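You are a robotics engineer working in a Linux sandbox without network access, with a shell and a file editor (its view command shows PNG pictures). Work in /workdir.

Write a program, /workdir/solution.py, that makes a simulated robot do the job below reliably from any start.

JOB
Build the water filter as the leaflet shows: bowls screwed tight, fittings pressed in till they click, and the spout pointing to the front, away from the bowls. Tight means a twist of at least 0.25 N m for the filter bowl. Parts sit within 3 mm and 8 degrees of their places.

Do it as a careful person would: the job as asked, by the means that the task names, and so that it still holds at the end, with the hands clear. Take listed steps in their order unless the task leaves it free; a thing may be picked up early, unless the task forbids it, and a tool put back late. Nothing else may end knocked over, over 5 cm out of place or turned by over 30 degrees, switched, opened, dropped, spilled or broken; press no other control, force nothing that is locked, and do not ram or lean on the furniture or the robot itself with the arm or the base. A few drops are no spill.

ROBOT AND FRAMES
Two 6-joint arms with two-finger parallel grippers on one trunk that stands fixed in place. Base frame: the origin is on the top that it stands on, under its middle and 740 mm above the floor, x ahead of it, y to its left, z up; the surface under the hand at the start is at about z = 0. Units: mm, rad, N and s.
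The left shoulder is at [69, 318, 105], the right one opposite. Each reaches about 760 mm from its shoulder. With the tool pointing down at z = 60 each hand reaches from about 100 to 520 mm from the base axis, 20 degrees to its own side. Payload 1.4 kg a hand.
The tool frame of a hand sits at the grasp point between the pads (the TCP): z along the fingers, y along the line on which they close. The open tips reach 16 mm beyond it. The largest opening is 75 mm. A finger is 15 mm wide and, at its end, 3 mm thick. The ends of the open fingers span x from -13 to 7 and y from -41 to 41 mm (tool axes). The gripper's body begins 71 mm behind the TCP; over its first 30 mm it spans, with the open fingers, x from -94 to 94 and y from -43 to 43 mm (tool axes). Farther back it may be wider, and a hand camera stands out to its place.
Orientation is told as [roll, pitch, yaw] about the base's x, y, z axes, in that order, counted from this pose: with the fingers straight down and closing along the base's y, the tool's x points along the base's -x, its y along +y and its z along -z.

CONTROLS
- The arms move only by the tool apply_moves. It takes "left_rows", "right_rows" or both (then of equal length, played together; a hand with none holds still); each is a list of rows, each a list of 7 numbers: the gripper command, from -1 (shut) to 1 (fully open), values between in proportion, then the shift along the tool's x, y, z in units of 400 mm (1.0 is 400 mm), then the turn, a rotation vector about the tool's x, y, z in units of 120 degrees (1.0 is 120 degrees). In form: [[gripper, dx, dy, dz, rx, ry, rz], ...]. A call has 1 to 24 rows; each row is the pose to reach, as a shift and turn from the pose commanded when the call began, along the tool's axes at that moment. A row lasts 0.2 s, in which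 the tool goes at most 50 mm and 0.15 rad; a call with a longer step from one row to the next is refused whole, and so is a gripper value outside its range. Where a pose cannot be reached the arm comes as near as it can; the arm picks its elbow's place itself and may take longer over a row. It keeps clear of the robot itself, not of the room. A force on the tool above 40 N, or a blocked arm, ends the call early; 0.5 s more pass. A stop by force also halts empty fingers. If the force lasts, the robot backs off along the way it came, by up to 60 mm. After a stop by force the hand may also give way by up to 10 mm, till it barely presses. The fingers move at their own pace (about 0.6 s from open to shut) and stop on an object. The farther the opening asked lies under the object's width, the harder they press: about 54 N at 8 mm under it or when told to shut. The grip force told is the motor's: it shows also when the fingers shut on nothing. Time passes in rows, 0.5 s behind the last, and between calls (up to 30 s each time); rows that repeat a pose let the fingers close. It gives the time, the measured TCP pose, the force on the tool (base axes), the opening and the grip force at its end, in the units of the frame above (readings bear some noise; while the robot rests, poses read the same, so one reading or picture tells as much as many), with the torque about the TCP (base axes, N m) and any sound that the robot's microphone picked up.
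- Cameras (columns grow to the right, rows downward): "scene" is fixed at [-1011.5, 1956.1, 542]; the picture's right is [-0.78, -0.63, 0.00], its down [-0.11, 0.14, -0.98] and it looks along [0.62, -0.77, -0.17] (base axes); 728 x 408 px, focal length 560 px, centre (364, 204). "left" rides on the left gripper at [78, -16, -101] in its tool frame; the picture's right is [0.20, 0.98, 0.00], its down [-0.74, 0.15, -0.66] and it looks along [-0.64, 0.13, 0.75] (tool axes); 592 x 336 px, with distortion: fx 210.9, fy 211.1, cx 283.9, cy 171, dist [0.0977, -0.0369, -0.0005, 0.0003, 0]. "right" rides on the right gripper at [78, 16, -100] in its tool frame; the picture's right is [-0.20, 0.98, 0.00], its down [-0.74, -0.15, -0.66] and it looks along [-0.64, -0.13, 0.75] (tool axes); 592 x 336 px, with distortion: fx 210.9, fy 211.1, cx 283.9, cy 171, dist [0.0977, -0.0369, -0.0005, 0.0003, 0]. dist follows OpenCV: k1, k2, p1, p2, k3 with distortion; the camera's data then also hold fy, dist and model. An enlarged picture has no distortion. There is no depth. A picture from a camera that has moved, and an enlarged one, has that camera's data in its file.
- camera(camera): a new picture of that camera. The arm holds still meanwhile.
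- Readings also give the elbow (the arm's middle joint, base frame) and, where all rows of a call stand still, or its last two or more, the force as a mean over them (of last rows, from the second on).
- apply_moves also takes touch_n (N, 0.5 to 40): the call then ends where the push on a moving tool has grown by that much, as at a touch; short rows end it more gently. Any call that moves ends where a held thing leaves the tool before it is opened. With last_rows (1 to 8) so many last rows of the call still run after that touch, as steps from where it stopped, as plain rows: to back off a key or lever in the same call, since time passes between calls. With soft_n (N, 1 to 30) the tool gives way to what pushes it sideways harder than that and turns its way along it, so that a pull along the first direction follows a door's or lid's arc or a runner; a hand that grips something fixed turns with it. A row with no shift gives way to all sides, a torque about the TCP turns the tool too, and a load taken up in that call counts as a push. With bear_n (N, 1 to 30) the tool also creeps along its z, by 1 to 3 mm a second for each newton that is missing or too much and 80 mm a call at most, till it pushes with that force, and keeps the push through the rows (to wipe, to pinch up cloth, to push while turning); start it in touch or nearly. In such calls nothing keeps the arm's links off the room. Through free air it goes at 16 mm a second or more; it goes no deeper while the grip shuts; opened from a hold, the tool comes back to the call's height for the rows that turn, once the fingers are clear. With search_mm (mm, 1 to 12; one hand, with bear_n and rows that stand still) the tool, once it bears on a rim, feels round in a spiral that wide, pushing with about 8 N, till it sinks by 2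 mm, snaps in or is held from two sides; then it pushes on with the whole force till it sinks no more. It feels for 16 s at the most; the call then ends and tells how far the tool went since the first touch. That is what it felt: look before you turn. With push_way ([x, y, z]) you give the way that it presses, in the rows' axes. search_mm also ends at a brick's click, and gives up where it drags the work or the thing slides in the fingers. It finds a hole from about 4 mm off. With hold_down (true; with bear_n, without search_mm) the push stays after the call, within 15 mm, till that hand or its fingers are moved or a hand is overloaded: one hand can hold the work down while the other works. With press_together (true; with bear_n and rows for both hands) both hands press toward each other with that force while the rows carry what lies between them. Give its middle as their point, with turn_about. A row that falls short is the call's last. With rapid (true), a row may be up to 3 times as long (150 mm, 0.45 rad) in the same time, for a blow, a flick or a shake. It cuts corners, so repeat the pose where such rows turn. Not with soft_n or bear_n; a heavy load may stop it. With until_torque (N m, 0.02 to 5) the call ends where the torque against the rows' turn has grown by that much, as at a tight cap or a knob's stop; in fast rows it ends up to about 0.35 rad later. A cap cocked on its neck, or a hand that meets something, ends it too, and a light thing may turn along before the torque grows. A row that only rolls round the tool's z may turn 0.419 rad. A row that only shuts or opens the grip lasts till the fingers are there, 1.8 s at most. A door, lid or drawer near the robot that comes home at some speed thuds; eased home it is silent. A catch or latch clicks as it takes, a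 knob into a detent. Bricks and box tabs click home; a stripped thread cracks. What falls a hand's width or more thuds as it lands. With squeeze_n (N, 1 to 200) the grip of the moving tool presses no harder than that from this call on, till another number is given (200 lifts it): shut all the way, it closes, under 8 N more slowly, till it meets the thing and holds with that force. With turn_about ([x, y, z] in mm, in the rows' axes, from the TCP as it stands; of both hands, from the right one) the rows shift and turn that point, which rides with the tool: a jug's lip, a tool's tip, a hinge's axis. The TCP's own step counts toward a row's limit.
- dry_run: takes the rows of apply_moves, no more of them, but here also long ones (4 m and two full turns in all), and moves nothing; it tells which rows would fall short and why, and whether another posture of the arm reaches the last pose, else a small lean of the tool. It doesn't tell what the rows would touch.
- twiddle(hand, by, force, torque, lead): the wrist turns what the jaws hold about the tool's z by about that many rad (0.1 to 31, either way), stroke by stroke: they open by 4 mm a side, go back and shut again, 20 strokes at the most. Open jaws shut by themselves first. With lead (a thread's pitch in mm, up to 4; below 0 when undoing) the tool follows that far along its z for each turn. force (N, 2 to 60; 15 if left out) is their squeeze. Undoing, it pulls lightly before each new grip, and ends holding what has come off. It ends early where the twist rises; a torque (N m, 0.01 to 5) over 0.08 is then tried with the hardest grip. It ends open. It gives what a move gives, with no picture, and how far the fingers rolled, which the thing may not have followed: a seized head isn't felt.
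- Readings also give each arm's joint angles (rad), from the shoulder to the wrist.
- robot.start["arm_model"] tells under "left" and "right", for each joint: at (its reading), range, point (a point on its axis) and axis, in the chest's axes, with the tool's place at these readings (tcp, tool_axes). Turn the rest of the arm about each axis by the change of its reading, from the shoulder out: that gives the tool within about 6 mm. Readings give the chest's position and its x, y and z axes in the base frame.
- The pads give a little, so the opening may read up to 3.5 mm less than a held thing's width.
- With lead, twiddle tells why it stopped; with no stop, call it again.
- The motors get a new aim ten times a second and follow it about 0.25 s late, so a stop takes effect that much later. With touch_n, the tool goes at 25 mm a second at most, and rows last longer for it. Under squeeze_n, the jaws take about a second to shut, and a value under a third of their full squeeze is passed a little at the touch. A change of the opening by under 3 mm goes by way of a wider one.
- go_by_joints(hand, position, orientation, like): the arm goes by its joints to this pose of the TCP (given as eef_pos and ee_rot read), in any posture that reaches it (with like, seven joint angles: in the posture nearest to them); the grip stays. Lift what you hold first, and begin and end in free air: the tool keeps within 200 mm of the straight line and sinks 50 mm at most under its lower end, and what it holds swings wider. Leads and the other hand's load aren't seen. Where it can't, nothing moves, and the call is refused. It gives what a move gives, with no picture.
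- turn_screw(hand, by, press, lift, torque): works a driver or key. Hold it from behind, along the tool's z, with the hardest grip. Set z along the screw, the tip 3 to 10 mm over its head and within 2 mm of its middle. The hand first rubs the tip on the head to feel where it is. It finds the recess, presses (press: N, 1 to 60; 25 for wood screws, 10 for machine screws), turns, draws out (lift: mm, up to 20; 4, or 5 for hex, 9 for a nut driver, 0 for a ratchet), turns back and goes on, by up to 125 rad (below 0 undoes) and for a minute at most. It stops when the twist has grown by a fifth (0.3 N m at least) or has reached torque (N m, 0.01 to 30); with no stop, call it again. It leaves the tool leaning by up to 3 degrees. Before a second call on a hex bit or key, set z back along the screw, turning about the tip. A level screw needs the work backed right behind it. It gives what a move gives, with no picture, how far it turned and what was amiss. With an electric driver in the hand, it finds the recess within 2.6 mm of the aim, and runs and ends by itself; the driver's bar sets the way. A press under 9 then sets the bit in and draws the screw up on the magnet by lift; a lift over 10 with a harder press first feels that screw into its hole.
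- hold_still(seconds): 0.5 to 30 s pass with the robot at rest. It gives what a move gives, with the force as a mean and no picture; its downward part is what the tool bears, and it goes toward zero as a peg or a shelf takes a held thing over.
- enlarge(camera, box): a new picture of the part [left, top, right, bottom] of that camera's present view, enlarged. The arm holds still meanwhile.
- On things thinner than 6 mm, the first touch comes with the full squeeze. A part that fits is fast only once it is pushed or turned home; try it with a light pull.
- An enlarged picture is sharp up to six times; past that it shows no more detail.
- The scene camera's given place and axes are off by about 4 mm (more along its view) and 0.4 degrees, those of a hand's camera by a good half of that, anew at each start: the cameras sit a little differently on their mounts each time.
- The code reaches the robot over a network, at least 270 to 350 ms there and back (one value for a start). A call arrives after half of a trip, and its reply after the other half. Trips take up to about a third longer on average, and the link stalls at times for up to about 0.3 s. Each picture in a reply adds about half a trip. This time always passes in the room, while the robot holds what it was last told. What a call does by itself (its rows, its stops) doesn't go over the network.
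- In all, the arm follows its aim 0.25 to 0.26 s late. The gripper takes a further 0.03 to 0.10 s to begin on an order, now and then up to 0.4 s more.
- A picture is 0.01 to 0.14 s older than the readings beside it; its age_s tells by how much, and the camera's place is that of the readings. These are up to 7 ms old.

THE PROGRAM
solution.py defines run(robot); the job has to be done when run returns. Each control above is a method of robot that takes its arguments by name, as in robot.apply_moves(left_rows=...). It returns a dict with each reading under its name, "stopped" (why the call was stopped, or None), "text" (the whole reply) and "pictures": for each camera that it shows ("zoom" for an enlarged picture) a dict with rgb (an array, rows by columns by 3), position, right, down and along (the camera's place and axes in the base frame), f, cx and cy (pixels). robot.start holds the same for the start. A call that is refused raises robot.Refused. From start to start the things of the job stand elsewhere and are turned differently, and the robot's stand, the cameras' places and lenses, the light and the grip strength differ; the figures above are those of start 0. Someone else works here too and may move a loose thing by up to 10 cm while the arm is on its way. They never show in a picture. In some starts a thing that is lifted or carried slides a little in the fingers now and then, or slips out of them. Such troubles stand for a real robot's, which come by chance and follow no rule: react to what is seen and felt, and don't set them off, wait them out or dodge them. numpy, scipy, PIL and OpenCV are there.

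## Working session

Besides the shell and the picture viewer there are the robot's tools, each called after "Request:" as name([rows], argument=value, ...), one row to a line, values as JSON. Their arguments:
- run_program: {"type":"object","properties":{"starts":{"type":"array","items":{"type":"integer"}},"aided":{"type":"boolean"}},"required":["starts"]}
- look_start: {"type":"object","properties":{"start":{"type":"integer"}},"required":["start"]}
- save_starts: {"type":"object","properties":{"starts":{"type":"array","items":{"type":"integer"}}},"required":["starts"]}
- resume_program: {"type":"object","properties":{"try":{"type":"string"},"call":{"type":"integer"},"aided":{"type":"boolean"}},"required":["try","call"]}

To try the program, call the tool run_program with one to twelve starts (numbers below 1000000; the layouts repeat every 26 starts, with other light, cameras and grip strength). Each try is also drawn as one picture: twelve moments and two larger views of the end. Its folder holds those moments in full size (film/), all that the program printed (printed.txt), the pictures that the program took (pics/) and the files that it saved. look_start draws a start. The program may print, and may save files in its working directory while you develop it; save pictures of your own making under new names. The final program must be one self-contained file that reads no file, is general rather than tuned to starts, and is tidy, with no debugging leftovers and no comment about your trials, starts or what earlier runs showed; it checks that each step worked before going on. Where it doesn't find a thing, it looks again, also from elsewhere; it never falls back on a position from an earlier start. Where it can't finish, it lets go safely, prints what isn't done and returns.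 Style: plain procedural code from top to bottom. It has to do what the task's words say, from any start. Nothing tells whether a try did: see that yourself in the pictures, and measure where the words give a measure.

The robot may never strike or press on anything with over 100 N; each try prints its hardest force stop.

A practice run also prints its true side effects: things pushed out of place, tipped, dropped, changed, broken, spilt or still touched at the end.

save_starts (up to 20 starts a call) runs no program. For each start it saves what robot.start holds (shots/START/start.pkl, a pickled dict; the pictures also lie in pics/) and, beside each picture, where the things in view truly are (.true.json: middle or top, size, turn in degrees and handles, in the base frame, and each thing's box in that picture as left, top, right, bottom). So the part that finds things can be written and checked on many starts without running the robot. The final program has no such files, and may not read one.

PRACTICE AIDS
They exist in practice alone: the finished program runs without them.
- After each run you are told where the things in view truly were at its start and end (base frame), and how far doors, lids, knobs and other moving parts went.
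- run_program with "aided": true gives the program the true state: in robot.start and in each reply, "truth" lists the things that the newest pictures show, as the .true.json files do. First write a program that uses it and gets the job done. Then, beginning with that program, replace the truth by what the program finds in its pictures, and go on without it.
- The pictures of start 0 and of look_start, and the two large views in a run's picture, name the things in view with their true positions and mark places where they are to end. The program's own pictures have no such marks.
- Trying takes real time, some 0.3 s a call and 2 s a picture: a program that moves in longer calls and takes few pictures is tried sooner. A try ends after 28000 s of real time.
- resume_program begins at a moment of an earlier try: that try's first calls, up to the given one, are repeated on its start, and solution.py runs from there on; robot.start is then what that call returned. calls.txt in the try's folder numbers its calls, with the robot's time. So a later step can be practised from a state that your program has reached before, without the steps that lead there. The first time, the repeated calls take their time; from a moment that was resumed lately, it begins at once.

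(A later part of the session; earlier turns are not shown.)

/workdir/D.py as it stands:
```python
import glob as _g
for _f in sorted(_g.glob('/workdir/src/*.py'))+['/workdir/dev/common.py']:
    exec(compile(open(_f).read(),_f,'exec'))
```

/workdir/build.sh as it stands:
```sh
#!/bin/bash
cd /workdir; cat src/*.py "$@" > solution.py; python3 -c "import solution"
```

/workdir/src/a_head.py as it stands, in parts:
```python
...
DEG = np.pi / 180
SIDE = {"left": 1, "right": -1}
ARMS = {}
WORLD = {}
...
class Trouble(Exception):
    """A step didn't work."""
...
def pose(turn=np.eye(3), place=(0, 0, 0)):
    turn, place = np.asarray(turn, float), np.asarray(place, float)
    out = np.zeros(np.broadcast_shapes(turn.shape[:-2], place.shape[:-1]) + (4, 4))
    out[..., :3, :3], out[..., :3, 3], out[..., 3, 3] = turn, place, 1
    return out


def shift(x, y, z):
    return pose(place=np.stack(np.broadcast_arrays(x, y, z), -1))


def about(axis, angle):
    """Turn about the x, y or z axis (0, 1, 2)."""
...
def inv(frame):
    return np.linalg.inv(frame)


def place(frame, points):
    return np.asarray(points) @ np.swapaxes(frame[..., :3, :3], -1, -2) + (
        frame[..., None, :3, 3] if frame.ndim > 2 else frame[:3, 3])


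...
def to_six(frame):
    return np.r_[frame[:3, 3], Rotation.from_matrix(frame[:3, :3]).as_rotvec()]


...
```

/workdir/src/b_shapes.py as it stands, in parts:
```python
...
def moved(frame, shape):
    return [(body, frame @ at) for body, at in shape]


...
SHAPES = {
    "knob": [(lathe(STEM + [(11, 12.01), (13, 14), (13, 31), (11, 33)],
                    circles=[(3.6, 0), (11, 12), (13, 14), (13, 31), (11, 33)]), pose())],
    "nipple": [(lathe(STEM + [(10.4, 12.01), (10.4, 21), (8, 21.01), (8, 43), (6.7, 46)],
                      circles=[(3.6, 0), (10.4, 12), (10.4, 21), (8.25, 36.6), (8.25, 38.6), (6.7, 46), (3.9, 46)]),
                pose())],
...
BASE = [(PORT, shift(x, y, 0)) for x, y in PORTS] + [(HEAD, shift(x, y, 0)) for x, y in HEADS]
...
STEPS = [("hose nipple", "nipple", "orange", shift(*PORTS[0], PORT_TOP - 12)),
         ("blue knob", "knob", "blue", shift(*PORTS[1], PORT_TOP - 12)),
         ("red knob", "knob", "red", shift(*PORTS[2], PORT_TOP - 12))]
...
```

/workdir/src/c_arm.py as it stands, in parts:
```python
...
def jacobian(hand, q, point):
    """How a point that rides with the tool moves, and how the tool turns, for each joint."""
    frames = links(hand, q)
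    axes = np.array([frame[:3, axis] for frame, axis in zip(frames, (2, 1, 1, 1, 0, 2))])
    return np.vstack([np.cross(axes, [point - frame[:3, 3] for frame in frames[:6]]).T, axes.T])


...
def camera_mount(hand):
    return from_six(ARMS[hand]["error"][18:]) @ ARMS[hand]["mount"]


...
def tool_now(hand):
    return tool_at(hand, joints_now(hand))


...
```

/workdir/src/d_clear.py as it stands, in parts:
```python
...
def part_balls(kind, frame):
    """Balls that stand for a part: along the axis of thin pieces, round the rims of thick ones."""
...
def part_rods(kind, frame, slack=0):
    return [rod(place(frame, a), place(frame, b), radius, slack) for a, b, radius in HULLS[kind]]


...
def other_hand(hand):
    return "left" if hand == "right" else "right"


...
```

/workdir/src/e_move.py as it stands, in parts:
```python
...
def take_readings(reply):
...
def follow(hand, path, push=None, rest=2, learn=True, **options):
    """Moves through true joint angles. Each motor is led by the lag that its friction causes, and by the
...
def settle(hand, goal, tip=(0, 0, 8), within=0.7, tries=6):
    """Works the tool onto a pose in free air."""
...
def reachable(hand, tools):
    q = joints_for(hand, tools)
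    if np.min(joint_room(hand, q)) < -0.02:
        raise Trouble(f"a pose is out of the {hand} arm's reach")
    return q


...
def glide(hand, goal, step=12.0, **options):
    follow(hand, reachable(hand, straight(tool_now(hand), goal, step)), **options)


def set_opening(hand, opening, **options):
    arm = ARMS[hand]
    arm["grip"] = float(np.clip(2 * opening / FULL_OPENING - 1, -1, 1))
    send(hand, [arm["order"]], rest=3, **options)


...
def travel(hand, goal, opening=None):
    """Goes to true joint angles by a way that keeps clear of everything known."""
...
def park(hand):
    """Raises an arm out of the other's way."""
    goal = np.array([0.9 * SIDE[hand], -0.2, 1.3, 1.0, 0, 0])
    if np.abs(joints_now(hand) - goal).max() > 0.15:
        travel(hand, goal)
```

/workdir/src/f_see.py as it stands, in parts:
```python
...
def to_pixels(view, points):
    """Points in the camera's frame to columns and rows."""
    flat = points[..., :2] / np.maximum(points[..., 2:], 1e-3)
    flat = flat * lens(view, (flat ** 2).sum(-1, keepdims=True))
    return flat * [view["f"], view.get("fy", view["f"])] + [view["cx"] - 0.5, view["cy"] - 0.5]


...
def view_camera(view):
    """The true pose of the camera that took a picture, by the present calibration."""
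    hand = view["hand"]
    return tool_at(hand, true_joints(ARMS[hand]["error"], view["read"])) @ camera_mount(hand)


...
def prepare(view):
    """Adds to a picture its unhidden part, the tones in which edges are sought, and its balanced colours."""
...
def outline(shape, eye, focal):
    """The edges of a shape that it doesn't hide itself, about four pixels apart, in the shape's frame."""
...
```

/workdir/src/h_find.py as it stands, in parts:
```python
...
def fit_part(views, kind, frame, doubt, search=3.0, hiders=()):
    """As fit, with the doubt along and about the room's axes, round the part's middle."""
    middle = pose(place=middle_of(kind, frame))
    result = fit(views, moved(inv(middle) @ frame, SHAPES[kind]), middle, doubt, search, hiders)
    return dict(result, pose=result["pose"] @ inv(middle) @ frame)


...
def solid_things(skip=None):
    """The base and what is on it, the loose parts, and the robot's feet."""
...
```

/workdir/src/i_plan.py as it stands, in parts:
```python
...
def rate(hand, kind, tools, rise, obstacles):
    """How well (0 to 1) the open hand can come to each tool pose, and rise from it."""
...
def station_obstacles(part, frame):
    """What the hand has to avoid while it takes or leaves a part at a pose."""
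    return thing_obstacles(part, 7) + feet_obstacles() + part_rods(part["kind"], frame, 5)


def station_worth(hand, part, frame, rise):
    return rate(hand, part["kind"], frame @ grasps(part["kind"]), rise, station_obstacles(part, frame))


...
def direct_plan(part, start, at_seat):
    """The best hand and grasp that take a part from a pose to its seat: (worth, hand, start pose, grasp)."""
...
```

View /workdir/runs/013_start1/film.png

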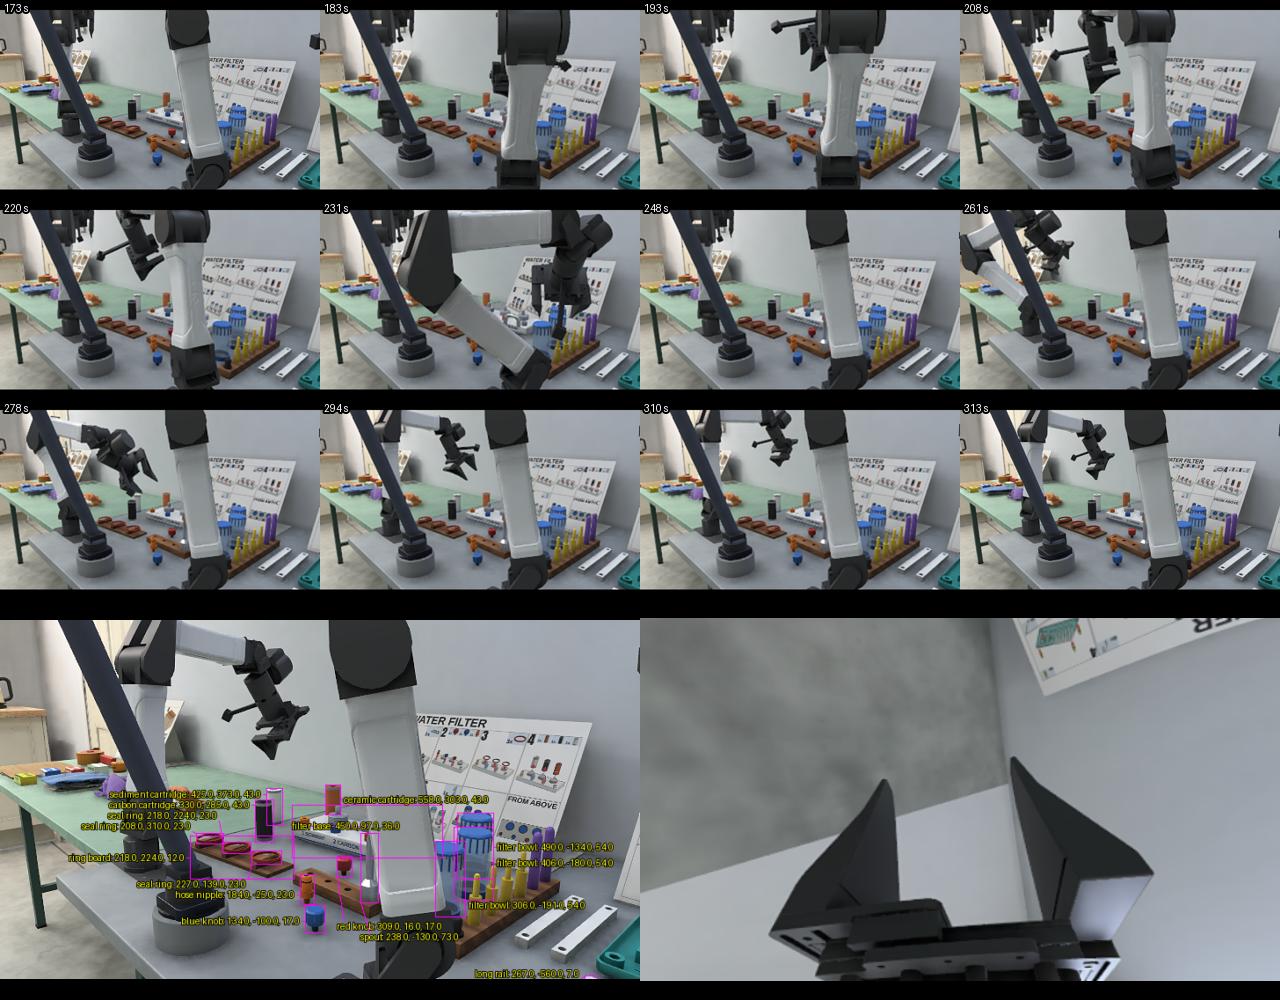

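```bash
cd /workdir && ls runs/013_start1/pics | head -50; cat montage.py; tail -5 runs/011_start1/calls.txt; cat t2.py t3.py; ls tmp pics
```

```text
109_zoom.json
109_zoom.png
111_zoom.json
111_zoom.png
113_zoom.json
113_zoom.png
116_zoom.json
116_zoom.png
118_zoom.json
118_zoom.png
122_zoom.json
122_zoom.png
124_zoom.json
124_zoom.png
127_zoom.json
127_zoom.png
130_zoom.json
130_zoom.png
133_zoom.json
133_zoom.png
136_zoom.json
136_zoom.png
139_zoom.json
139_zoom.png
143_zoom.json
143_zoom.png
146_zoom.json
146_zoom.png
151_zoom.json
151_zoom.png
155_zoom.json
155_zoom.png
158_zoom.json
158_zoom.png
161_zoom.json
161_zoom.png
165_zoom.json
165_zoom.png
168_zoom.json
168_zoom.png
172_zoom.json
172_zoom.png
import sys,cv2,numpy as np
def montage(files,out,cols=2,scale=1.0,labels=None):
    ims=[cv2.imread(f) if isinstance(f,str) else f for f in files]
    h=max(i.shape[0] for i in ims); w=max(i.shape[1] for i in ims)
    rows=(len(ims)+cols-1)//cols
    M=np.zeros((rows*h,cols*w,3),np.uint8)
    for k,i in enumerate(ims):
        i=i.copy()
        lab=labels[k] if labels else (files[k][-28:] if isinstance(files[k],str) else str(k))
        cv2.putText(i,lab,(3,14),0,0.45,(0,0,0),3);cv2.putText(i,lab,(3,14),0,0.45,(0,255,255),1)
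        M[k//cols*h:k//cols*h+i.shape[0],k%cols*w:k%cols*w+i.shape[1]]=i
    if scale!=1: M=cv2.resize(M,None,fx=scale,fy=scale,interpolation=cv2.INTER_AREA if scale<1 else cv2.INTER_CUBIC)
    cv2.imwrite(out,M)
if __name__=='__main__':
    montage(sys.argv[4:],sys.argv[1],int(sys.argv[2]),float(sys.argv[3]))
75 164.7 s apply_moves
76 166.5 s apply_moves
77 166.8 s camera
78 172.7 s apply_moves
79 174.7 s apply_moves
from D import *
for k in sys.argv[1:]:
    views=load_survey(f'tmp/start{k}/survey.pkl');t=time.time()
    take_stock(views)
    print(k,'%.0fs'%(time.time()-t),*['%s%.2f/%d'%(p['kind'][:2],p['worth'],np.arccos(p['pose'][2,2])/DEG) for p in WORLD['loose']])
    pickle.dump(dict(loose=WORLD['loose'],fixtures=WORLD['fixtures'],base=WORLD['base'],arms=ARMS),open(f'tmp/stock{k}.pkl','wb'))
from D import *
for k in sys.argv[1:]:
    d=pickle.load(open(f'tmp/stock{k}.pkl','rb'));ARMS.update(d.pop('arms'));WORLD.update(d,fitted=[]);o=[];t=time.time()
    for name,kind,colour,seat in STEPS:
        best=None
        for part in [p for p in WORLD['loose'] if (p['kind'],p['colour'])==(kind,colour)]:
            at={h:station_worth(h,part,WORLD['base']@seat,RISE[kind]) for h in SIDE}
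            pl=direct_plan(part,part['pose'],at)
            if best is None or pl[0]>best[0][0]: best=(pl,part,at)
        if best is None: o.append(kind[:2]+'--');continue
        (w,h,f,g),part,at=best
        o.append('%s%.2f%s'%(kind[:2],w,h[0]+'%d'%(np.arccos(-g[2,2])/DEG) if h else '')+('' if w>.3 else '[%.1f,%.1f|%.1f,%.1f]'%(*[station_worth(h,part,part['pose'],25).max() for h in SIDE],*[at[h].max() for h in SIDE])))
        WORLD['loose']=[p for p in WORLD['loose'] if p is not part];WORLD['fitted'].append(dict(kind=kind,seat=seat))
    print(k,'%.0fs'%(time.time()-t),*o)
pics:

tmp:
b0.png
b9.png
cal1.pkl
m.png
m0.png
m1.png
m2.png
o
start0
start1
start12
start14
start2
start22
start25
start3
start4
start9
stock0.pkl
stock1.pkl
stock12.pkl
stock14.pkl
stock2.pkl
stock22.pkl
stock25.pkl
stock3.pkl
stock4.pkl
stock9.pkl
w0.png
w1.png
w12.png
w14.png
w2.png
w22.png
w25.png
w3.png
w4.png
w9.png
```

```bash
cd /workdir && cat > src/j_work.py <<'EOF'
# ---------------------------------------------------------------- taking a part

def extent(kind, frame, margin=0):
    """Points all round a part."""
    balls = part_balls(kind, frame)
    return (balls[:, None, :3] + (balls[:, None, 3:] + margin) * np.vstack([np.eye(3), -np.eye(3)])).reshape(-1, 3)


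def look_at_part(hand, part, search):
    """Measures a loose part's pose from close by."""
    kind = part["kind"]
    view = take_view(hand, extent(kind, part["pose"], 2 * search))
    frame = part["pose"]
    for reach in (search, 1.5):
        result = fit_part([view], kind, frame, (5, 5, 2, 0.02, 0.02, 0.1), reach, solid_things(part))
        frame = result["pose"]
    if result["score"] < 0.35:
        raise Trouble(f"the {kind} isn't where it was seen")
    part["pose"] = frame


def pick_up(hand, part, grasp):
    arm, kind = ARMS[hand], part["kind"]
    grasp = about(2, 0) @ grasp
    travel(hand, reachable(hand, part["pose"] @ grasp @ shift(0, 0, -BACK_OFF)), WIDTH[kind] + GAP)
    look_at_part(hand, part, 5)
    glide(hand, part["pose"] @ grasp @ shift(0, 0, -32))
    look_at_part(hand, part, 2)
    goal = part["pose"] @ grasp
    glide(hand, goal, 8)
    settle(hand, goal)
    in_hand = inv(tool_now(hand)) @ part["pose"]
    set_opening(hand, 0)
    if abs(arm["width"] - WIDTH[kind] + 1) > 4:
        raise Trouble(f"the fingers missed the {kind}")
    WORLD["loose"] = [other for other in WORLD["loose"] if other is not part]
    arm["held"] = dict(part, in_hand=in_hand)
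    glide(hand, shift(0, 0, 30) @ tool_now(hand), 8)


# ---------------------------------------------------------------- fitting a part

def measure_load(hand, view):
    """Measures how the held part sits in the fingers."""
    held = ARMS[hand]["held"]
    tool = view_camera(view) @ inv(camera_mount(hand))
    for reach in (3, 1.2):
        result = fit([view], moved(held["in_hand"], SHAPES[held["kind"]]), tool, (2, 1, 2, 0.015, 0.06, 0.015), reach)
        held["in_hand"] = inv(tool) @ result["pose"] @ held["in_hand"]
    return result["score"]


def assembly():
    return BASE + [piece for part in WORLD["fitted"] for piece in moved(part["seat"], SHAPES[part["kind"]])]


def measure_seat(hand, views, seat):
    """Where a seat is, as this arm sees it in its present posture."""
    held = ARMS[hand]["held"]
    hiders = [] if held is None else part_rods(held["kind"], tool_now(hand) @ held["in_hand"])
    frame = WORLD["base"] @ seat
    for reach in (4, 1.5):
        result = fit(views, moved(inv(seat), assembly()), frame, (4, 4, 3, 0.01, 0.01, 0.02), reach, hiders)
        frame = result["pose"]
    if result["score"] < 0.35:
        raise Trouble("the base isn't where it was seen")
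    return frame


def tool_for(hand, frame, free_spin=True):
    """The tool pose that puts the held part at a pose; a round part keeps its spin."""
    in_hand = ARMS[hand]["held"]["in_hand"]
    now = inv(frame) @ tool_now(hand) @ in_hand
    spin = np.arctan2(now[1, 0] - now[0, 1], now[0, 0] + now[1, 1]) if free_spin else 0
    return frame @ about(2, spin) @ inv(in_hand)


def push(hand, goal, point, force, torque=0.0, **options):
    """Aims at a tool pose while pressing down at a point, and twisting clockwise."""
    q = reachable(hand, goal)
    follow(hand, [q], jacobian(hand, q, point).T @ [0, 0, -force, 0, 0, -1000 * torque], learn=False, **options)


def load_pose(hand):
    return tool_now(hand) @ ARMS[hand]["held"]["in_hand"]


def bring_over(hand, seat):
    """Carries the held part over its seat and measures both. Gives the seat's pose."""
    held = ARMS[hand]["held"]
    kind, target = held["kind"], WORLD["base"] @ seat
    tools = target @ about(2, np.zeros(1) if kind == "spout" else SPINS) @ inv(held["in_hand"])
    worth = rate(hand, kind, tools, RISE[kind], station_obstacles(held, target))
    if not worth.any():
        raise Trouble(f"the {kind} can't be fitted as it is held")
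    travel(hand, reachable(hand, shift(0, 0, RISE[kind] + 5) @ tools[ndimage.uniform_filter1d(worth, 3, mode="wrap").argmax()]))
    views = [take_view(hand), take_view(hand, np.vstack([extent(kind, load_pose(hand)), extent(kind, target)]))]
    measure_load(hand, views[1])
    return measure_seat(hand, views, seat)


def let_go(hand):
    arm = ARMS[hand]
    kind = arm["held"]["kind"]
    set_opening(hand, WIDTH[kind] + GAP)
    arm["held"] = None
    glide(hand, tool_now(hand) @ shift(0, 0, -BACK_OFF))
EOF
cat > dev/trace.py <<'EOF'
import pickle,time,json,glob,os,sys,functools,traceback
np.set_printoptions(precision=1,suppress=True,linewidth=170)
_T=open('trace.txt','w');_N=[0];_LAST={}
def log(*a):
    print(*a,file=_T,flush=True)
def six(f): return (to_six(f)/[1,1,1,DEG,DEG,DEG]).round(1).tolist()
def slim(v): return {k:x for k,x in v.items() if k not in('tone','open','colours','balanced')}
class Proxy:
    def __init__(s,r): s.r=r;s.start=r.start;s.Refused=r.Refused
    def __getattr__(s,name):
        def call(**k):
            out=getattr(s.r,name)(**k);_N[0]+=1;_LAST.update(out)
            h=[x for x in SIDE if x+'_rows' in k or k.get('hand')==x]
            if h:
                h=h[0];extra=[l for l in out['text'].splitlines() if not l.startswith(('left_','right_','chest','time'))]
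                log(f"  #{_N[0]} t={out['time']:.0f} {name[:5]} {h[0]} n={len(k.get(h+'_rows',[]))} p={out[h+'_eef_pos']} F={out[h+'_force']} M={out[h+'_moment']} w={out[h+'_width']} g={out[h+'_gripper_force']}",*extra)
            else: log(f"  #{_N[0]} {name} {k}")
            return out
        return call
def checkpoint(tag=''):
    w={k:v for k,v in WORLD.items() if k not in('robot','sightings','views')}
    w['sightings']=[(slim(v),a,b) for v,a,b in WORLD['sightings']]
    pickle.dump(dict(world=w,arms=ARMS,n=_N[0]),open(f'state_{_N[0]}.pkl','wb'));log('CHECKPOINT',_N[0],tag)
def restore(path,robot):
    d=pickle.load(open(path,'rb'));ARMS.update(d['arms']);WORLD.update(d['world'],robot=robot);_N[0]=d['n']
def overlay(view,shape,frame,img=None,scale=1,colour=(255,255,0)):
    cam=view_camera(view)
    img=cv2.resize(view['rgb'],None,fx=scale,fy=scale,interpolation=cv2.INTER_CUBIC) if img is None else img
    p,_=outline(shape,place(inv(frame),cam[:3,3]),view['f'])
    loc=place(inv(cam)@frame,p)
    for u,v in (to_pixels(view,loc[loc[:,2]>10])+0.5)*scale-0.5:
        if abs(u)<5000 and abs(v)<5000: cv2.circle(img,(int(u*16),int(v*16)),8,colour,-1,cv2.LINE_AA,4)
    return img
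_fit=fit;_FITS={};_QUIET=[True]
def fit(views,shape,guess,*a,**k):
    r=_fit(views,shape,guess,*a,**k)
    if not _QUIET[0]:
        log(f"    fit {len(views)}v {len(shape)}b s={r['score']:.2f} n={r['count']} d={six(inv(guess)@r['pose'])}")
        for v in views:
            if 'n' in v:
                _FITS.setdefault(v['n'],{})[len(shape)]=(shape,r['pose']);img=None
                for c,(sh,fr) in zip([(255,255,0),(0,255,255),(0,255,0),(255,0,255)],_FITS[v['n']].values()): img=overlay(v,sh,fr,img,colour=c)
                cv2.imwrite(f"o{v['n']}.jpg",img[...,::-1])
    return r
_take_view=take_view
def take_view(*a,**k):
    v=_take_view(*a,**k);v['n']=_N[0]
    if not _QUIET[0]: pickle.dump(dict(view=slim(v),arms={h:{k:x for k,x in a.items() if k!='lens'} for h,a in ARMS.items()},world={k:x for k,x in WORLD.items() if k not in('robot','sightings','views')}),open(f'v{_N[0]}.pkl','wb'))
    return v
def traced(f):
    @functools.wraps(f)
    def g(*a,**k):
        log(f.__name__,*[x if isinstance(x,(str,int,float)) else x.get('kind') for x in a if isinstance(x,(str,int,float,dict))])
        return f(*a,**k)
    return g
for _n in 'pick_up look_at_part bring_over let_go travel settle push measure_load measure_seat'.split():
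    if _n in globals(): globals()[_n]=traced(globals()[_n])
EOF
cat > dev/m1.py <<'EOF'
def run(robot):
    robot=Proxy(robot)
    d=pickle.load(open('/workdir/runs/011_start1/survey.pkl','rb'));s=pickle.load(open('/workdir/tmp/stock1.pkl','rb'))
    ARMS.update(d['arms'])
    for h in SIDE: ARMS[h]['error']=s['arms'][h]['error']
    WORLD.update(robot=robot,base=s['base'],fitted=[],loose=s['loose'],heard='',sightings=[],fixtures=s['fixtures'])
    _N[0]=79;_QUIET[0]=False
    take_readings(robot.start)
    for name,kind,colour,seat in STEPS[:2]:
        part=[p for p in WORLD['loose'] if (p['kind'],p['colour'])==(kind,colour)][0]
        at={h:station_worth(h,part,WORLD['base']@seat,RISE[kind]) for h in SIDE}
        w,hand,f,g=direct_plan(part,part['pose'],at)
        log('PLAN',name,w,hand,six(g));park(other_hand(hand))
        pick_up(hand,part,g);checkpoint()
        S=bring_over(hand,seat);checkpoint()
        tip=ARMS[hand]['held']['in_hand'][:3,3]
        def rel(): return six(inv(S)@load_pose(hand))[:3]
        goal=tool_for(hand,S@shift(0,0,15));glide(hand,goal,5);log('at',rel());settle(hand,goal,tip);log('at',rel())
        v=take_view(hand,np.vstack([extent(kind,load_pose(hand)),extent(kind,S)]));measure_load(hand,v);S2=measure_seat(hand,[v],seat);log('seat change',six(inv(S)@S2),rel())
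        goal=tool_for(hand,S);glide(hand,goal,4,learn=False);log('at',rel())
        for F in (4,8,12,16,20,25,30):
            push(hand,goal,S[:3,3],F,rest=3);log('F',F,rel(),WORLD['heard'])
            if WORLD['heard']: break
        WORLD['heard']=''
        v=take_view(hand,np.vstack([extent(kind,load_pose(hand)),extent(kind,S)]));measure_load(hand,v);S2=measure_seat(hand,[v],seat);log('seat change',six(inv(S)@S2),rel())
        push(hand,goal,S[:3,3],0);log('0',rel())
        let_go(hand);WORLD['fitted'].append(dict(kind=kind,seat=seat))
        v=take_view(hand,extent(kind,S,10));S2=measure_seat(hand,[v],seat);fit_part([v],kind,S2,(1,1,3,.02,.02,.02));checkpoint()
EOF
./build.sh dev/trace.py dev/m1.py
```

```text
(no output)
```

Request:
resume_program(try="011_start1", call=79)

```text
start 1: the program crashed; ended at 278 s after 60 calls; force stops 0; side effects: wf blue is still touched; picture: runs/014_start1/film.png
truly, at the start (base frame, mm): filter base middle [450.0, 97.0, 36.0], turned -84.0 degrees; seal ring middle [208.0, 310.0, 23.0], turned 96.0 degrees; sediment cartridge middle [425.0, 373.0, 43.0], turned 42.0 degrees; seal ring middle [218.0, 224.0, 23.0], turned 96.0 degrees; carbon cartridge middle [330.0, 285.0, 43.0], turned -50.0 degrees; seal ring middle [227.0, 139.0, 23.0], turned 96.0 degrees; ceramic cartridge middle [558.0, 303.0, 43.0], turned 84.0 degrees; filter bowl middle [306.0, -191.0, 54.0], turned 71.0 degrees; filter bowl middle [406.0, -180.0, 54.0], turned 107.0 degrees; filter bowl middle [490.0, -134.0, 54.0], turned 76.0 degrees; hose nipple middle [184.0, -25.0, 23.0], turned 154.0 degrees; blue knob middle [134.0, -100.0, 17.0], turned 115.0 degrees; red knob middle [309.0, 16.0, 17.0], turned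 68.0 degrees; spout middle [238.0, -130.0, 73.0], turned 0.0 degrees; corner post middle [410.0, -260.0, 50.0], turned 90.0 degrees; glass peg middle [454.0, -260.0, 60.0], turned 90.0 degrees
truly, at the end (base frame, mm): filter base middle [450.0, 97.0, 36.0], turned -84.0 degrees; seal ring middle [208.0, 310.0, 23.0], turned 96.0 degrees; sediment cartridge middle [425.0, 373.0, 43.0], turned 42.0 degrees; seal ring middle [218.0, 224.0, 23.0], turned 96.0 degrees; carbon cartridge middle [330.0, 285.0, 43.0], turned -50.0 degrees; seal ring middle [227.0, 139.0, 23.0], turned 96.0 degrees; ceramic cartridge middle [558.0, 303.0, 43.0], turned 84.0 degrees; filter bowl middle [306.0, -191.0, 54.0], turned 71.0 degrees; filter bowl middle [406.0, -180.0, 54.0], turned 107.0 degrees; filter bowl middle [490.0, -134.0, 54.0], turned 76.0 degrees; hose nipple middle [396.0, 224.0, 59.0], turned -169.0 degrees; blue knob middle [409.0, 133.0, 64.0], turned 122.0 degrees; red knob middle [309.0, 16.0, 17.0], turned 68.0 degrees; spout middle [238.0, -130.0, 73.0], turned 0.0 degrees; ring board middle [218.0, 224.0, 12.0], turned -84.0 degrees; fittings block middle [238.0, -40.0, 10.0], turned -90.0 degrees
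Traceback (most recent call last):
  File "solution.py", line 1387, in run
    v=take_view(hand,np.vstack([extent(kind,load_pose(hand)),extent(kind,S)]));measure_load(hand,v);S2=measure_seat(hand,[v],seat);log('seat change',six(inv(S)@S2),rel())
                                                                                                       ~~~~~~~~~~~~^^^^^^^^^^^^^^^
  File "solution.py", line 1359, in g
    return f(*a,**k)
  File "solution.py", line 1247, in measure_seat
    raise Trouble("the base isn't where it was seen")
<run_path>.Trouble: the base isn't where it was seen
```

```bash
cd /workdir && cat runs/014_start1/trace.txt | cut -c1-260; ls runs/014_start1
```

```text
PLAN hose nipple 0.7448046754447938 left [-0.8, 1.3, 40.8, 84.5, 146.3, -9.3]
pick_up left nipple
travel left 33
  #80 t=181 apply l n=24 p=[177.4, -15.3, 112.3] F=[0.0, -0.4, 1.7] M=[-0.04, -0.01, -0.07] w=33.3 g=0.0 left joints allow a turn about the tool's z of: [2.269, -1.92]
  #81 t=182 apply l n=2 p=[177.3, -15.2, 112.1] F=[1.0, 0.7, 1.7] M=[-0.05, 0.01, -0.05] w=33.3 g=0.1 left joints allow a turn about the tool's z of: [2.269, -1.92]
look_at_part left nipple 5
  #82 enlarge {'camera': 'left', 'box': [222, 53, 370, 137]}
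    fit 1v 1b s=0.88 n=257 d=[0.8, -0.1, -0.3, 0.6, 0.3, -0.1]
    fit 1v 1b s=0.89 n=257 d=[0.0, -0.1, -0.1, 0.1, 0.1, -0.0]
  #83 t=185 apply l n=6 p=[188.4, -22.0, 75.8] F=[-0.3, -0.1, 3.1] M=[0.04, 0.08, 0.05] w=33.3 g=0.1 left joints allow a turn about the tool's z of: [2.269, -2.094]
look_at_part left nipple 2
  #84 enlarge {'camera': 'left', 'box': [216, 72, 364, 156]}
    fit 1v 1b s=0.87 n=264 d=[-0.0, -0.3, 0.4, 0.0, -0.1, -0.0]
    fit 1v 1b s=0.87 n=264 d=[-0.0, 0.0, 0.0, -0.0, -0.0, -0.0]
  #85 t=187 apply l n=6 p=[187.2, -26.6, 47.4] F=[1.6, -0.1, 2.0] M=[0.0, 0.08, -0.05] w=33.3 g=0.0 left joints allow a turn about the tool's z of: [2.269, -1.92]
settle left
  #86 t=189 apply l n=4 p=[187.8, -26.0, 46.0] F=[0.8, 0.2, 1.3] M=[0.02, 0.03, 0.05] w=33.3 g=0.1 left joints allow a turn about the tool's z of: [2.269, -1.92]
  #87 t=191 apply l n=4 p=[187.9, -25.8, 45.7] F=[-0.6, 2.0, 3.4] M=[-0.03, 0.02, 0.0] w=14.5 g=54.1 left joints allow a turn about the tool's z of: [2.269, -1.92]
  #88 t=193 apply l n=6 p=[187.4, -18.8, 68.9] F=[0.1, 1.0, -3.0] M=[-0.1, 0.0, 0.05] w=14.5 g=54.1 left joints allow a turn about the tool's z of: [2.269, -1.92]
CHECKPOINT 88 
bring_over left
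travel left
  #89 t=194 apply l n=3 p=[219.5, -2.9, 130.6] F=[-0.1, -0.2, -2.7] M=[-0.08, 0.03, 0.04] w=14.5 g=54.2 left joints allow a turn about the tool's z of: [2.094, -2.269]
  #90 t=198 apply l n=12 p=[393.9, 226.8, 97.8] F=[-0.5, 0.6, 2.0] M=[0.04, 0.03, 0.08] w=14.5 g=54.3 left joints allow a turn about the tool's z of: [1.745, -2.443]
  #91 camera {'camera': 'left'}
  #92 enlarge {'camera': 'left', 'box': [207, 86, 370, 179]}
measure_load left None
    fit 1v 1b s=0.93 n=126 d=[-0.2, 0.4, -0.1, 0.3, -0.1, -0.1]
    fit 1v 1b s=0.93 n=125 d=[-0.1, 0.0, 0.2, 0.1, 0.1, -0.0]
measure_seat left
    fit 2v 7b s=0.76 n=560 d=[0.0, 0.2, 0.1, -0.1, 0.1, 0.0]
    fit 2v 7b s=0.76 n=558 d=[0.0, 0.0, 0.0, 0.0, 0.0, -0.0]
CHECKPOINT 92 
  #93 t=201 apply l n=4 p=[399.8, 224.4, 95.8] F=[5.4, -1.7, 1.6] M=[-0.03, 0.06, -0.06] w=14.5 g=53.8 left joints allow a turn about the tool's z of: [1.92, -2.269]
at [-0.1, 4.4, 18.8]
settle left
  #94 t=202 apply l n=4 p=[395.6, 224.3, 91.6] F=[3.8, -0.8, 2.4] M=[0.03, 0.01, 0.06] w=14.5 g=53.9 left joints allow a turn about the tool's z of: [1.745, -2.443]
  #95 t=204 apply l n=4 p=[395.7, 223.4, 91.9] F=[-0.8, 0.9, -2.4] M=[0.06, 0.04, 0.03] w=14.5 g=54.3 left joints allow a turn about the tool's z of: [1.745, -2.443]
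at [0.5, -0.4, 14.8]
  #96 enlarge {'camera': 'left', 'box': [208, 87, 370, 179]}
measure_load left None
    fit 1v 1b s=0.91 n=124 d=[-0.1, 0.0, 0.2, -0.0, 0.2, 0.0]
    fit 1v 1b s=0.91 n=125 d=[-0.0, 0.0, 0.0, -0.0, 0.0, 0.0]
measure_seat left
    fit 1v 7b s=0.78 n=223 d=[-0.1, 0.7, 0.7, 0.2, 0.1, 0.1]
    fit 1v 7b s=0.78 n=222 d=[-0.0, -0.0, 0.0, 0.0, 0.0, 0.0]
seat change [-0.2, 0.5, 0.6, 0.2, 0.0, 0.1] [0.4, -0.3, 14.6]
  #97 t=206 apply l n=6 p=[396.6, 225.9, 78.3] F=[0.5, -0.7, 2.9] M=[0.04, 0.08, 0.04] w=14.5 g=53.4 left joints allow a turn about the tool's z of: [1.745, -2.443]
at [0.1, 0.4, 1.1]
push left 4
  #98 t=208 apply l n=4 p=[396.5, 225.9, 76.5] F=[0.6, -0.3, 9.2] M=[0.0, 0.28, 0.0] w=14.5 g=53.8 left joints allow a turn about the tool's z of: [1.92, -2.443] heard: snap
F 4 [0.1, 0.2, -0.7] 
push left 8
  #99 t=210 apply l n=4 p=[396.5, 225.8, 77.0] F=[-1.0, 0.6, 1.4] M=[0.04, 0.1, 0.01] w=14.5 g=54.1 left joints allow a turn about the tool's z of: [1.92, -2.443]
F 8 [0.2, 0.2, -0.2] 
push left 12
  #100 t=212 apply l n=4 p=[396.5, 226.1, 76.2] F=[-3.9, 0.8, 10.6] M=[-0.11, 0.02, 0.04] w=14.5 g=54.1 left joints allow a turn about the tool's z of: [1.92, -2.443]
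F 12 [-0.4, 0.1, -1.0] 
push left 16
  #101 t=213 apply l n=4 p=[396.1, 225.6, 76.2] F=[3.5, -1.0, 14.2] M=[-0.01, 0.25, 0.03] w=14.5 g=54.0 left joints allow a turn about the tool's z of: [1.92, -2.443]
F 16 [-0.0, -0.2, -1.0] 
push left 20
  #102 t=215 apply l n=4 p=[396.1, 225.6, 76.1] F=[0.8, 0.4, 12.0] M=[-0.03, 0.2, -0.02] w=14.5 g=54.3 left joints allow a turn about the tool's z of: [1.92, -2.443]
F 20 [-0.0, -0.2, -1.1] 
push left 25
  #103 t=216 apply l n=4 p=[396.1, 225.8, 75.5] F=[1.0, -0.2, 16.8] M=[-0.04, 0.1, 0.05] w=14.5 g=54.0 left joints allow a turn about the tool's z of: [1.92, -2.443]
F 25 [0.2, -0.4, -1.7] 
push left 30
  #104 t=218 apply l n=4 p=[395.9, 226.1, 75.1] F=[-0.9, -0.7, 21.3] M=[-0.12, 0.0, 0.0] w=14.5 g=53.6 left joints allow a turn about the tool's z of: [1.92, -2.443]
F 30 [-0.3, -0.5, -2.1] 
  #105 enlarge {'camera': 'left', 'box': [215, 99, 363, 183]}
measure_load left None
    fit 1v 1b s=0.88 n=123 d=[0.1, -0.0, -0.1, -0.1, 0.5, 0.0]
    fit 1v 1b s=0.87 n=125 d=[-0.0, 0.0, 0.0, -0.0, 0.0, 0.0]
measure_seat left
    fit 1v 7b s=0.81 n=159 d=[-0.5, -2.1, -0.7, -0.7, 0.4, 0.1]
    fit 1v 7b s=0.80 n=161 d=[-0.1, -0.2, 0.2, -0.1, 0.1, 0.0]
seat change [-0.6, -2.5, -0.6, -0.8, 0.4, 0.1] [-0.6, -0.9, -2.1]
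push left 0
  #106 t=220 apply l n=4 p=[397.0, 226.5, 77.5] F=[-0.7, -0.8, -6.8] M=[0.0, 0.04, 0.0] w=14.5 g=53.8 left joints allow a turn about the tool's z of: [1.92, -2.269]
0 [-0.6, 0.5, 0.4]
let_go left
  #107 t=222 apply l n=4 p=[398.9, 226.0, 80.0] F=[-1.5, 1.2, -3.3] M=[0.02, -0.05, -0.05] w=32.5 g=0.0 left joints allow a turn about the tool's z of: [1.92, -2.269]
  #108 t=225 apply l n=8 p=[386.0, 231.3, 145.6] F=[0.6, -1.1, -3.6] M=[0.04, -0.05, 0.04] w=32.5 g=0.0 left joints allow a turn about the tool's z of: [1.745, -2.443]
  #109 enlarge {'camera': 'left', 'box': [215, 48, 363, 132]}
measure_seat left
    fit 1v 8b s=0.82 n=478 d=[-0.1, -0.2, 1.5, -0.4, 0.2, 0.2]
    fit 1v 8b s=0.81 n=479 d=[-0.0, -0.0, 0.0, -0.0, -0.0, 0.0]
    fit 1v 1b s=0.84 n=258 d=[0.2, -0.1, -0.4, -0.1, 0.2, 0.0]
CHECKPOINT 109 
PLAN blue knob 0.8226833336842819 left [-0.6, 1.6, 27.7, 93.4, 133.4, -16.5]
pick_up left knob
travel left 43
  #110 t=230 apply l n=17 p=[127.9, -78.3, 93.2] F=[0.7, 1.0, 1.2] M=[0.02, 0.04, -0.06] w=42.6 g=0.1 left joints allow a turn about the tool's z of: [2.269, -1.92]
look_at_part left knob 5
  #111 enlarge {'camera': 'left', 'box': [213, 64, 361, 148]}
    fit 1v 1b s=0.75 n=236 d=[0.4, 0.3, 2.9, 0.2, 0.1, -0.0]
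    fit 1v 1b s=0.73 n=239 d=[-0.3, 0.4, 0.5, 0.0, 0.2, 0.1]
  #112 t=232 apply l n=5 p=[135.4, -91.6, 66.8] F=[-1.4, -0.3, 1.6] M=[0.08, -0.01, 0.07] w=42.6 g=0.1 left joints allow a turn about the tool's z of: [2.269, -1.92]
look_at_part left knob 2
  #113 enlarge {'camera': 'left', 'box': [215, 78, 363, 162]}
    fit 1v 1b s=0.69 n=228 d=[-0.9, 0.5, -0.2, 0.5, 0.5, -0.1]
    fit 1v 1b s=0.70 n=228 d=[-0.1, 0.1, 0.1, 0.0, 0.1, -0.0]
  #114 t=235 apply l n=7 p=[138.8, -99.7, 35.9] F=[-1.5, -0.2, 0.8] M=[0.05, -0.03, 0.07] w=42.6 g=0.0 left joints allow a turn about the tool's z of: [2.269, -1.92]
settle left
  #115 t=237 apply l n=4 p=[136.9, -98.9, 31.9] F=[-0.1, 6.3, -1.8] M=[-0.04, -0.02, -0.02] w=42.6 g=0.1 left joints allow a turn about the tool's z of: [2.269, -1.92]
  #116 t=238 apply l n=4 p=[135.8, -100.6, 35.4] F=[0.2, 2.3, -3.8] M=[-0.08, -0.01, -0.06] w=42.6 g=0.0 left joints allow a turn about the tool's z of: [2.269, -1.92]
  #117 t=240 apply l n=4 p=[135.7, -101.6, 37.7] F=[0.1, -0.6, 0.1] M=[-0.05, -0.01, -0.04] w=24.4 g=53.9 left joints allow a turn about the tool's z of: [2.269, -1.92]
  #118 t=242 apply l n=6 p=[137.6, -100.7, 66.6] F=[0.1, 0.2, -3.8] M=[-0.04, 0.01, 0.01] w=24.4 g=54.2 left joints allow a turn about the tool's z of: [2.269, -1.92]
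CHECKPOINT 118 
bring_over left
travel left
  #119 t=245 apply l n=10 p=[241.6, -164.4, 314.3] F=[-0.5, 0.2, -2.6] M=[0.1, -0.03, -0.01] w=24.4 g=53.9 left joints allow a turn about the tool's z of: [2.269, -1.92]
  #120 t=250 apply l n=18 p=[406.8, 139.1, 91.0] F=[-0.2, -1.1, -0.6] M=[0.01, -0.06, 0.07] w=24.4 g=54.0 left joints allow a turn about the tool's z of: [1.222, -2.967]
  #121 camera {'camera': 'left'}
  #122 enlarge {'camera': 'left', 'box': [200, 83, 377, 184]}
measure_load left None
    fit 1v 1b s=0.75 n=111 d=[0.1, 0.1, -0.9, 0.2, 0.3, -0.1]
    fit 1v 1b s=0.73 n=111 d=[0.1, -0.0, -0.1, 0.0, 0.1, -0.0]
measure_seat left
    fit 2v 8b s=0.70 n=688 d=[0.2, -0.5, 0.4, -0.3, -0.1, -0.0]
    fit 2v 8b s=0.69 n=686 d=[-0.0, -0.0, 0.0, -0.0, 0.0, -0.0]
CHECKPOINT 122 
  #123 t=253 apply l n=5 p=[405.5, 138.9, 77.3] F=[0.8, -0.9, 2.2] M=[0.06, 0.03, 0.06] w=24.4 g=54.3 left joints allow a turn about the tool's z of: [1.222, -2.967]
at [-1.5, -2.9, 14.2]
settle left
  #124 t=254 apply l n=4 p=[406.7, 139.0, 76.2] F=[5.0, -2.1, 0.8] M=[-0.01, 0.08, -0.05] w=24.4 g=54.2 left joints allow a turn about the tool's z of: [1.222, -2.793]
  #125 t=256 apply l n=4 p=[413.4, 131.2, 84.4] F=[0.3, -0.1, -1.7] M=[0.06, 0.05, -0.02] w=24.4 g=53.9 left joints allow a turn about the tool's z of: [1.222, -2.793]
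  #126 t=258 apply l n=4 p=[406.9, 137.3, 77.7] F=[4.4, -1.9, 0.7] M=[-0.04, -0.06, 0.0] w=24.4 g=54.2 left joints allow a turn about the tool's z of: [1.222, -2.793]
  #127 t=260 apply l n=4 p=[407.5, 138.4, 77.3] F=[-1.4, -0.4, 0.8] M=[0.02, -0.07, -0.02] w=24.4 g=54.0 left joints allow a turn about the tool's z of: [1.222, -2.793]
  #128 t=261 apply l n=4 p=[406.4, 136.0, 77.6] F=[-1.1, 1.0, -0.9] M=[0.01, -0.04, -0.05] w=24.4 g=53.9 left joints allow a turn about the tool's z of: [1.222, -2.793]
  #129 t=263 apply l n=4 p=[405.9, 136.2, 77.5] F=[-3.9, 1.2, -0.4] M=[-0.03, -0.01, 0.04] w=24.4 g=54.1 left joints allow a turn about the tool's z of: [1.222, -2.967]
at [-0.5, -1.3, 14.4]
  #130 enlarge {'camera': 'left', 'box': [210, 96, 366, 184]}
measure_load left None
    fit 1v 1b s=0.80 n=111 d=[0.3, -0.1, -0.3, -0.1, 0.2, 0.0]
    fit 1v 1b s=0.80 n=111 d=[0.0, -0.0, -0.0, -0.0, 0.0, 0.0]
measure_seat left
    fit 1v 8b s=0.76 n=272 d=[-0.2, -0.1, 0.6, -0.2, 0.0, -0.0]
    fit 1v 8b s=0.75 n=273 d=[0.0, 0.0, -0.0, -0.0, -0.0, -0.0]
seat change [-0.4, 0.4, 0.1, 0.1, 0.1, -0.0] [-1.0, -1.5, 14.6]
  #131 t=265 apply l n=6 p=[408.2, 137.0, 75.3] F=[-0.4, 0.4, 12.7] M=[0.05, 0.08, -0.02] w=24.4 g=53.4 left joints allow a turn about the tool's z of: [1.222, -2.967]
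at [0.3, -0.0, 12.4]
push left 4
  #132 t=267 apply l n=4 p=[408.7, 137.6, 74.7] F=[-1.1, 0.5, 14.1] M=[0.01, 0.08, 0.0] w=24.4 g=53.9 left joints allow a turn about the tool's z of: [1.222, -2.967]
F 4 [0.3, 0.3, 11.9] 
push left 8
  #133 t=269 apply l n=4 p=[408.0, 135.6, 74.1] F=[-0.4, 1.5, 18.5] M=[-0.15, 0.07, -0.06] w=24.4 g=53.3 left joints allow a turn about the tool's z of: [1.222, -2.967]
F 8 [0.3, 0.7, 11.3] 
push left 12
  #134 t=270 apply l n=4 p=[408.0, 135.6, 73.6] F=[-1.4, 1.5, 22.3] M=[-0.11, 0.08, -0.03] w=24.4 g=54.5 left joints allow a turn about the tool's z of: [1.222, -2.967]
F 12 [0.2, 0.8, 10.8] 
push left 16
  #135 t=272 apply l n=4 p=[406.5, 136.4, 71.3] F=[-1.8, 2.3, 24.8] M=[-0.16, 0.03, -0.08] w=24.4 g=54.3 left joints allow a turn about the tool's z of: [1.222, -2.967]
F 16 [-0.9, -0.7, 8.5] 
push left 20
  #136 t=274 apply l n=4 p=[406.2, 136.1, 67.6] F=[-1.0, 1.5, 28.6] M=[-0.18, 0.04, -0.02] w=24.4 g=54.2 left joints allow a turn about the tool's z of: [1.222, -2.967]
F 20 [-0.8, -1.2, 4.8] 
push left 25
  #137 t=275 apply l n=4 p=[406.1, 135.9, 67.1] F=[-1.3, 1.7, 32.3] M=[-0.23, 0.03, -0.03] w=24.4 g=53.8 left joints allow a turn about the tool's z of: [1.222, -2.967]
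F 25 [-0.6, -1.3, 4.3] 
push left 30
  #138 t=277 apply l n=4 p=[406.2, 136.0, 66.5] F=[-0.4, 2.2, 35.9] M=[-0.24, -0.05, -0.02] w=24.4 g=54.7 left joints allow a turn about the tool's z of: [1.222, -2.967]
F 30 [-0.8, -1.2, 3.7] 
  #139 enlarge {'camera': 'left', 'box': [214, 104, 362, 188]}
measure_load left None
    fit 1v 1b s=0.80 n=111 d=[-0.1, -0.1, 0.1, 0.0, -0.1, -0.0]
    fit 1v 1b s=0.80 n=112 d=[0.0, -0.0, -0.0, 0.0, 0.0, -0.0]
measure_seat left
    fit 1v 8b s=0.22 n=127 d=[3.8, 0.3, 0.3, 0.0, -0.2, 1.1]
    fit 1v 8b s=0.25 n=122 d=[2.7, 0.5, -0.5, -0.5, 0.3, 1.1]
calls.txt
film
film.png
o105.jpg
o109.jpg
o111.jpg
o113.jpg
o121.jpg
o122.jpg
o130.jpg
o139.jpg
o82.jpg
o84.jpg
o91.jpg
o92.jpg
o96.jpg
pics
printed.txt
solution.py
state_109.pkl
state_118.pkl
state_122.pkl
state_88.pkl
state_92.pkl
trace.txt
v105.pkl
v109.pkl
v111.pkl
v113.pkl
v121.pkl
v122.pkl
v130.pkl
v139.pkl
v82.pkl
v84.pkl
v91.pkl
v92.pkl
v96.pkl
```

```bash
cd /workdir/runs/014_start1 && python3 ../../montage.py ../../tmp/m.png 2 1 o96.jpg o105.jpg o121.jpg o122.jpg o130.jpg o139.jpg
```

```text
(no output)
```

View /workdir/tmp/m.png

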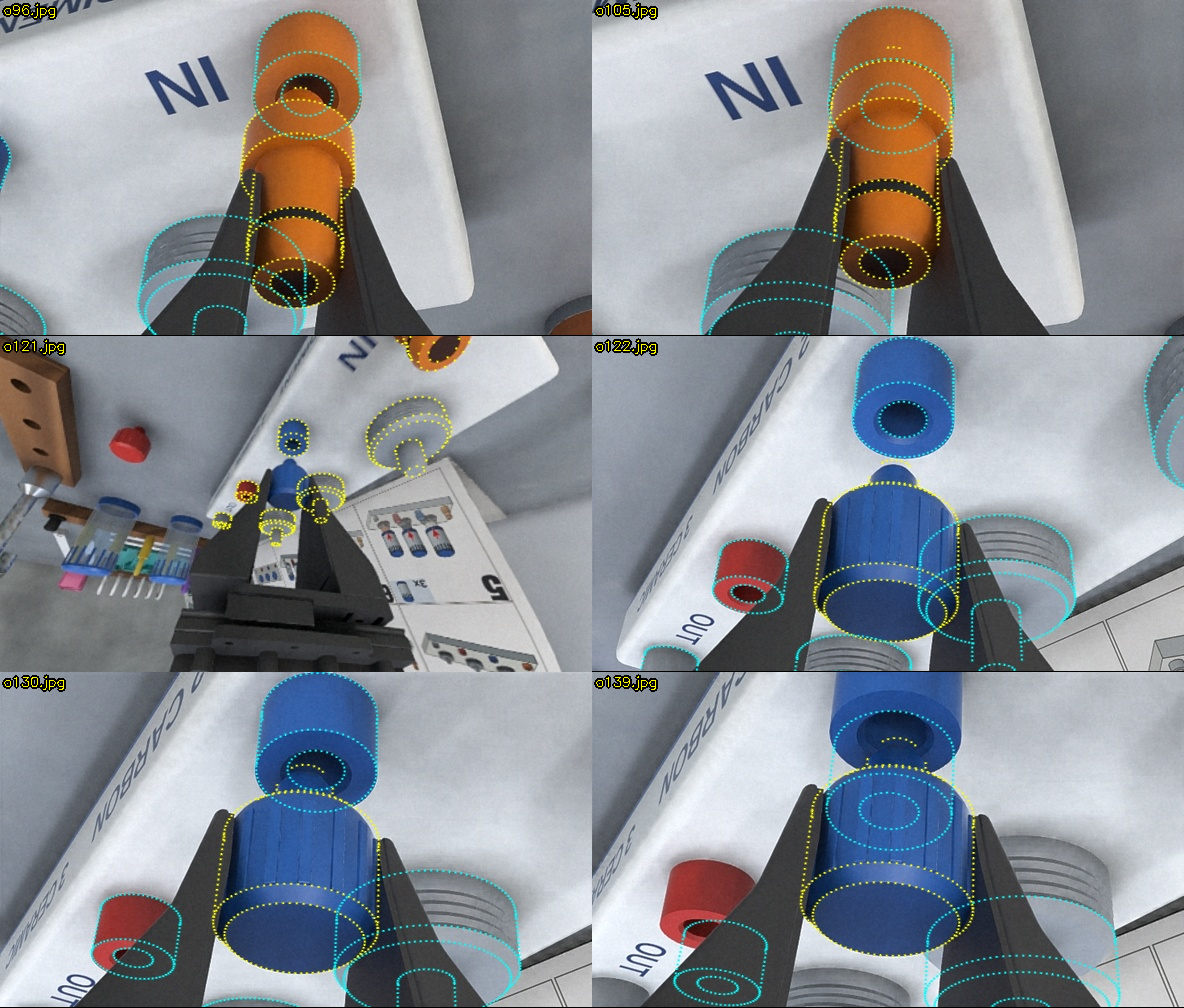

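```bash
cd /workdir && cat >> dev/common.py <<'EOF'
def six(f): return (to_six(f)/[1,1,1,DEG,DEG,DEG]).round(1).tolist()
def load_view(run,n):
    d=pickle.load(open(glob.glob(f'/workdir/runs/{run}*/v{n}.pkl')[0],'rb'))
    for h in SIDE: ARMS.setdefault(h,{}).update(d['arms'][h])
    WORLD.update(d['world'])
    return prepare(d['view'])
EOF
cat > t.py <<'EOF'
from D import *
seat=STEPS[1][3]
for n in (122,130,139):
    v=load_view('014',n);hand='left'
    held=ARMS[hand]['held'];K=view_camera(v)@inv(camera_mount(hand))@held['in_hand']
    hid=part_rods('knob',K)
    f=WORLD['base']@seat@shift(0,0,-8*(n==139))
    for s in (5,3,1.5,1):
        r=fit([v],moved(inv(seat),assembly()),f,(8,8,8,.03,.03,.03),s,hid);f=r['pose']
    k=K
    for s in (2,1.5,1):
        rk=fit_part([v],'knob',k,(8,8,8,.1,.1,.1),s);k=rk['pose']
    cam=view_camera(v)
    print(n,r['score'],rk['score'],'tip',six(inv(f)@k),'mid',place(inv(f)@k,[0,0,16.5]),'cam',place(inv(f),cam[:3,3]),'seat vs model',six(inv(WORLD['base']@seat)@f))
    print('  in tool',six(inv(view_camera(v)@inv(camera_mount(hand)))@k)[:3],six(held['in_hand'])[:3])
    img=overlay(v,moved(inv(seat),assembly()),f,scale=2,colour=(0,255,255));img=overlay(v,SHAPES['knob'],k,img,scale=2)
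cv2.imwrite('tmp/m.png',img[...,::-1])
print('truth mid in seat frame',place(inv(shift(450,97,0)@about(2,-84*DEG)@seat),[409,133,64]))
EOF
python3 t.py
```

```text
122 0.7305205472610632 0.7262810093435375 tip [-1.2, -2.0, 28.1, 0.1, 0.7, 90.0] mid [-1.  -1.9 44.6] cam [-96.1 -56.8 126.1] seat vs model [0.2, -0.5, 0.5, -0.3, -0.0, -0.0]
  in tool [8.1, -0.3, 25.3] [7.7, -0.2, 26.4]
130 0.7553575915576768 0.7978187839727144 tip [-0.5, -2.3, 14.8, 0.1, 0.4, 89.9] mid [-0.4 -2.3 31.3] cam [-95.9 -57.1 111.5] seat vs model [-0.1, -0.1, 0.5, -0.3, -0.0, -0.1]
  in tool [8.5, -0.3, 25.0] [8.1, -0.2, 25.3]
139 0.3904260207089355 0.7954438690628324 tip [2.1, 2.2, 12.8, -4.1, 2.1, 90.4] mid [ 1.8  3.3 29.2] cam [-95.4 -47.  110.6] seat vs model [-2.7, -3.8, -8.2, 3.2, 1.0, -0.4]
  in tool [8.4, -0.4, 25.1] [8.5, -0.3, 25.0]
truth mid in seat frame [ 3.9  3.  28.3]
```

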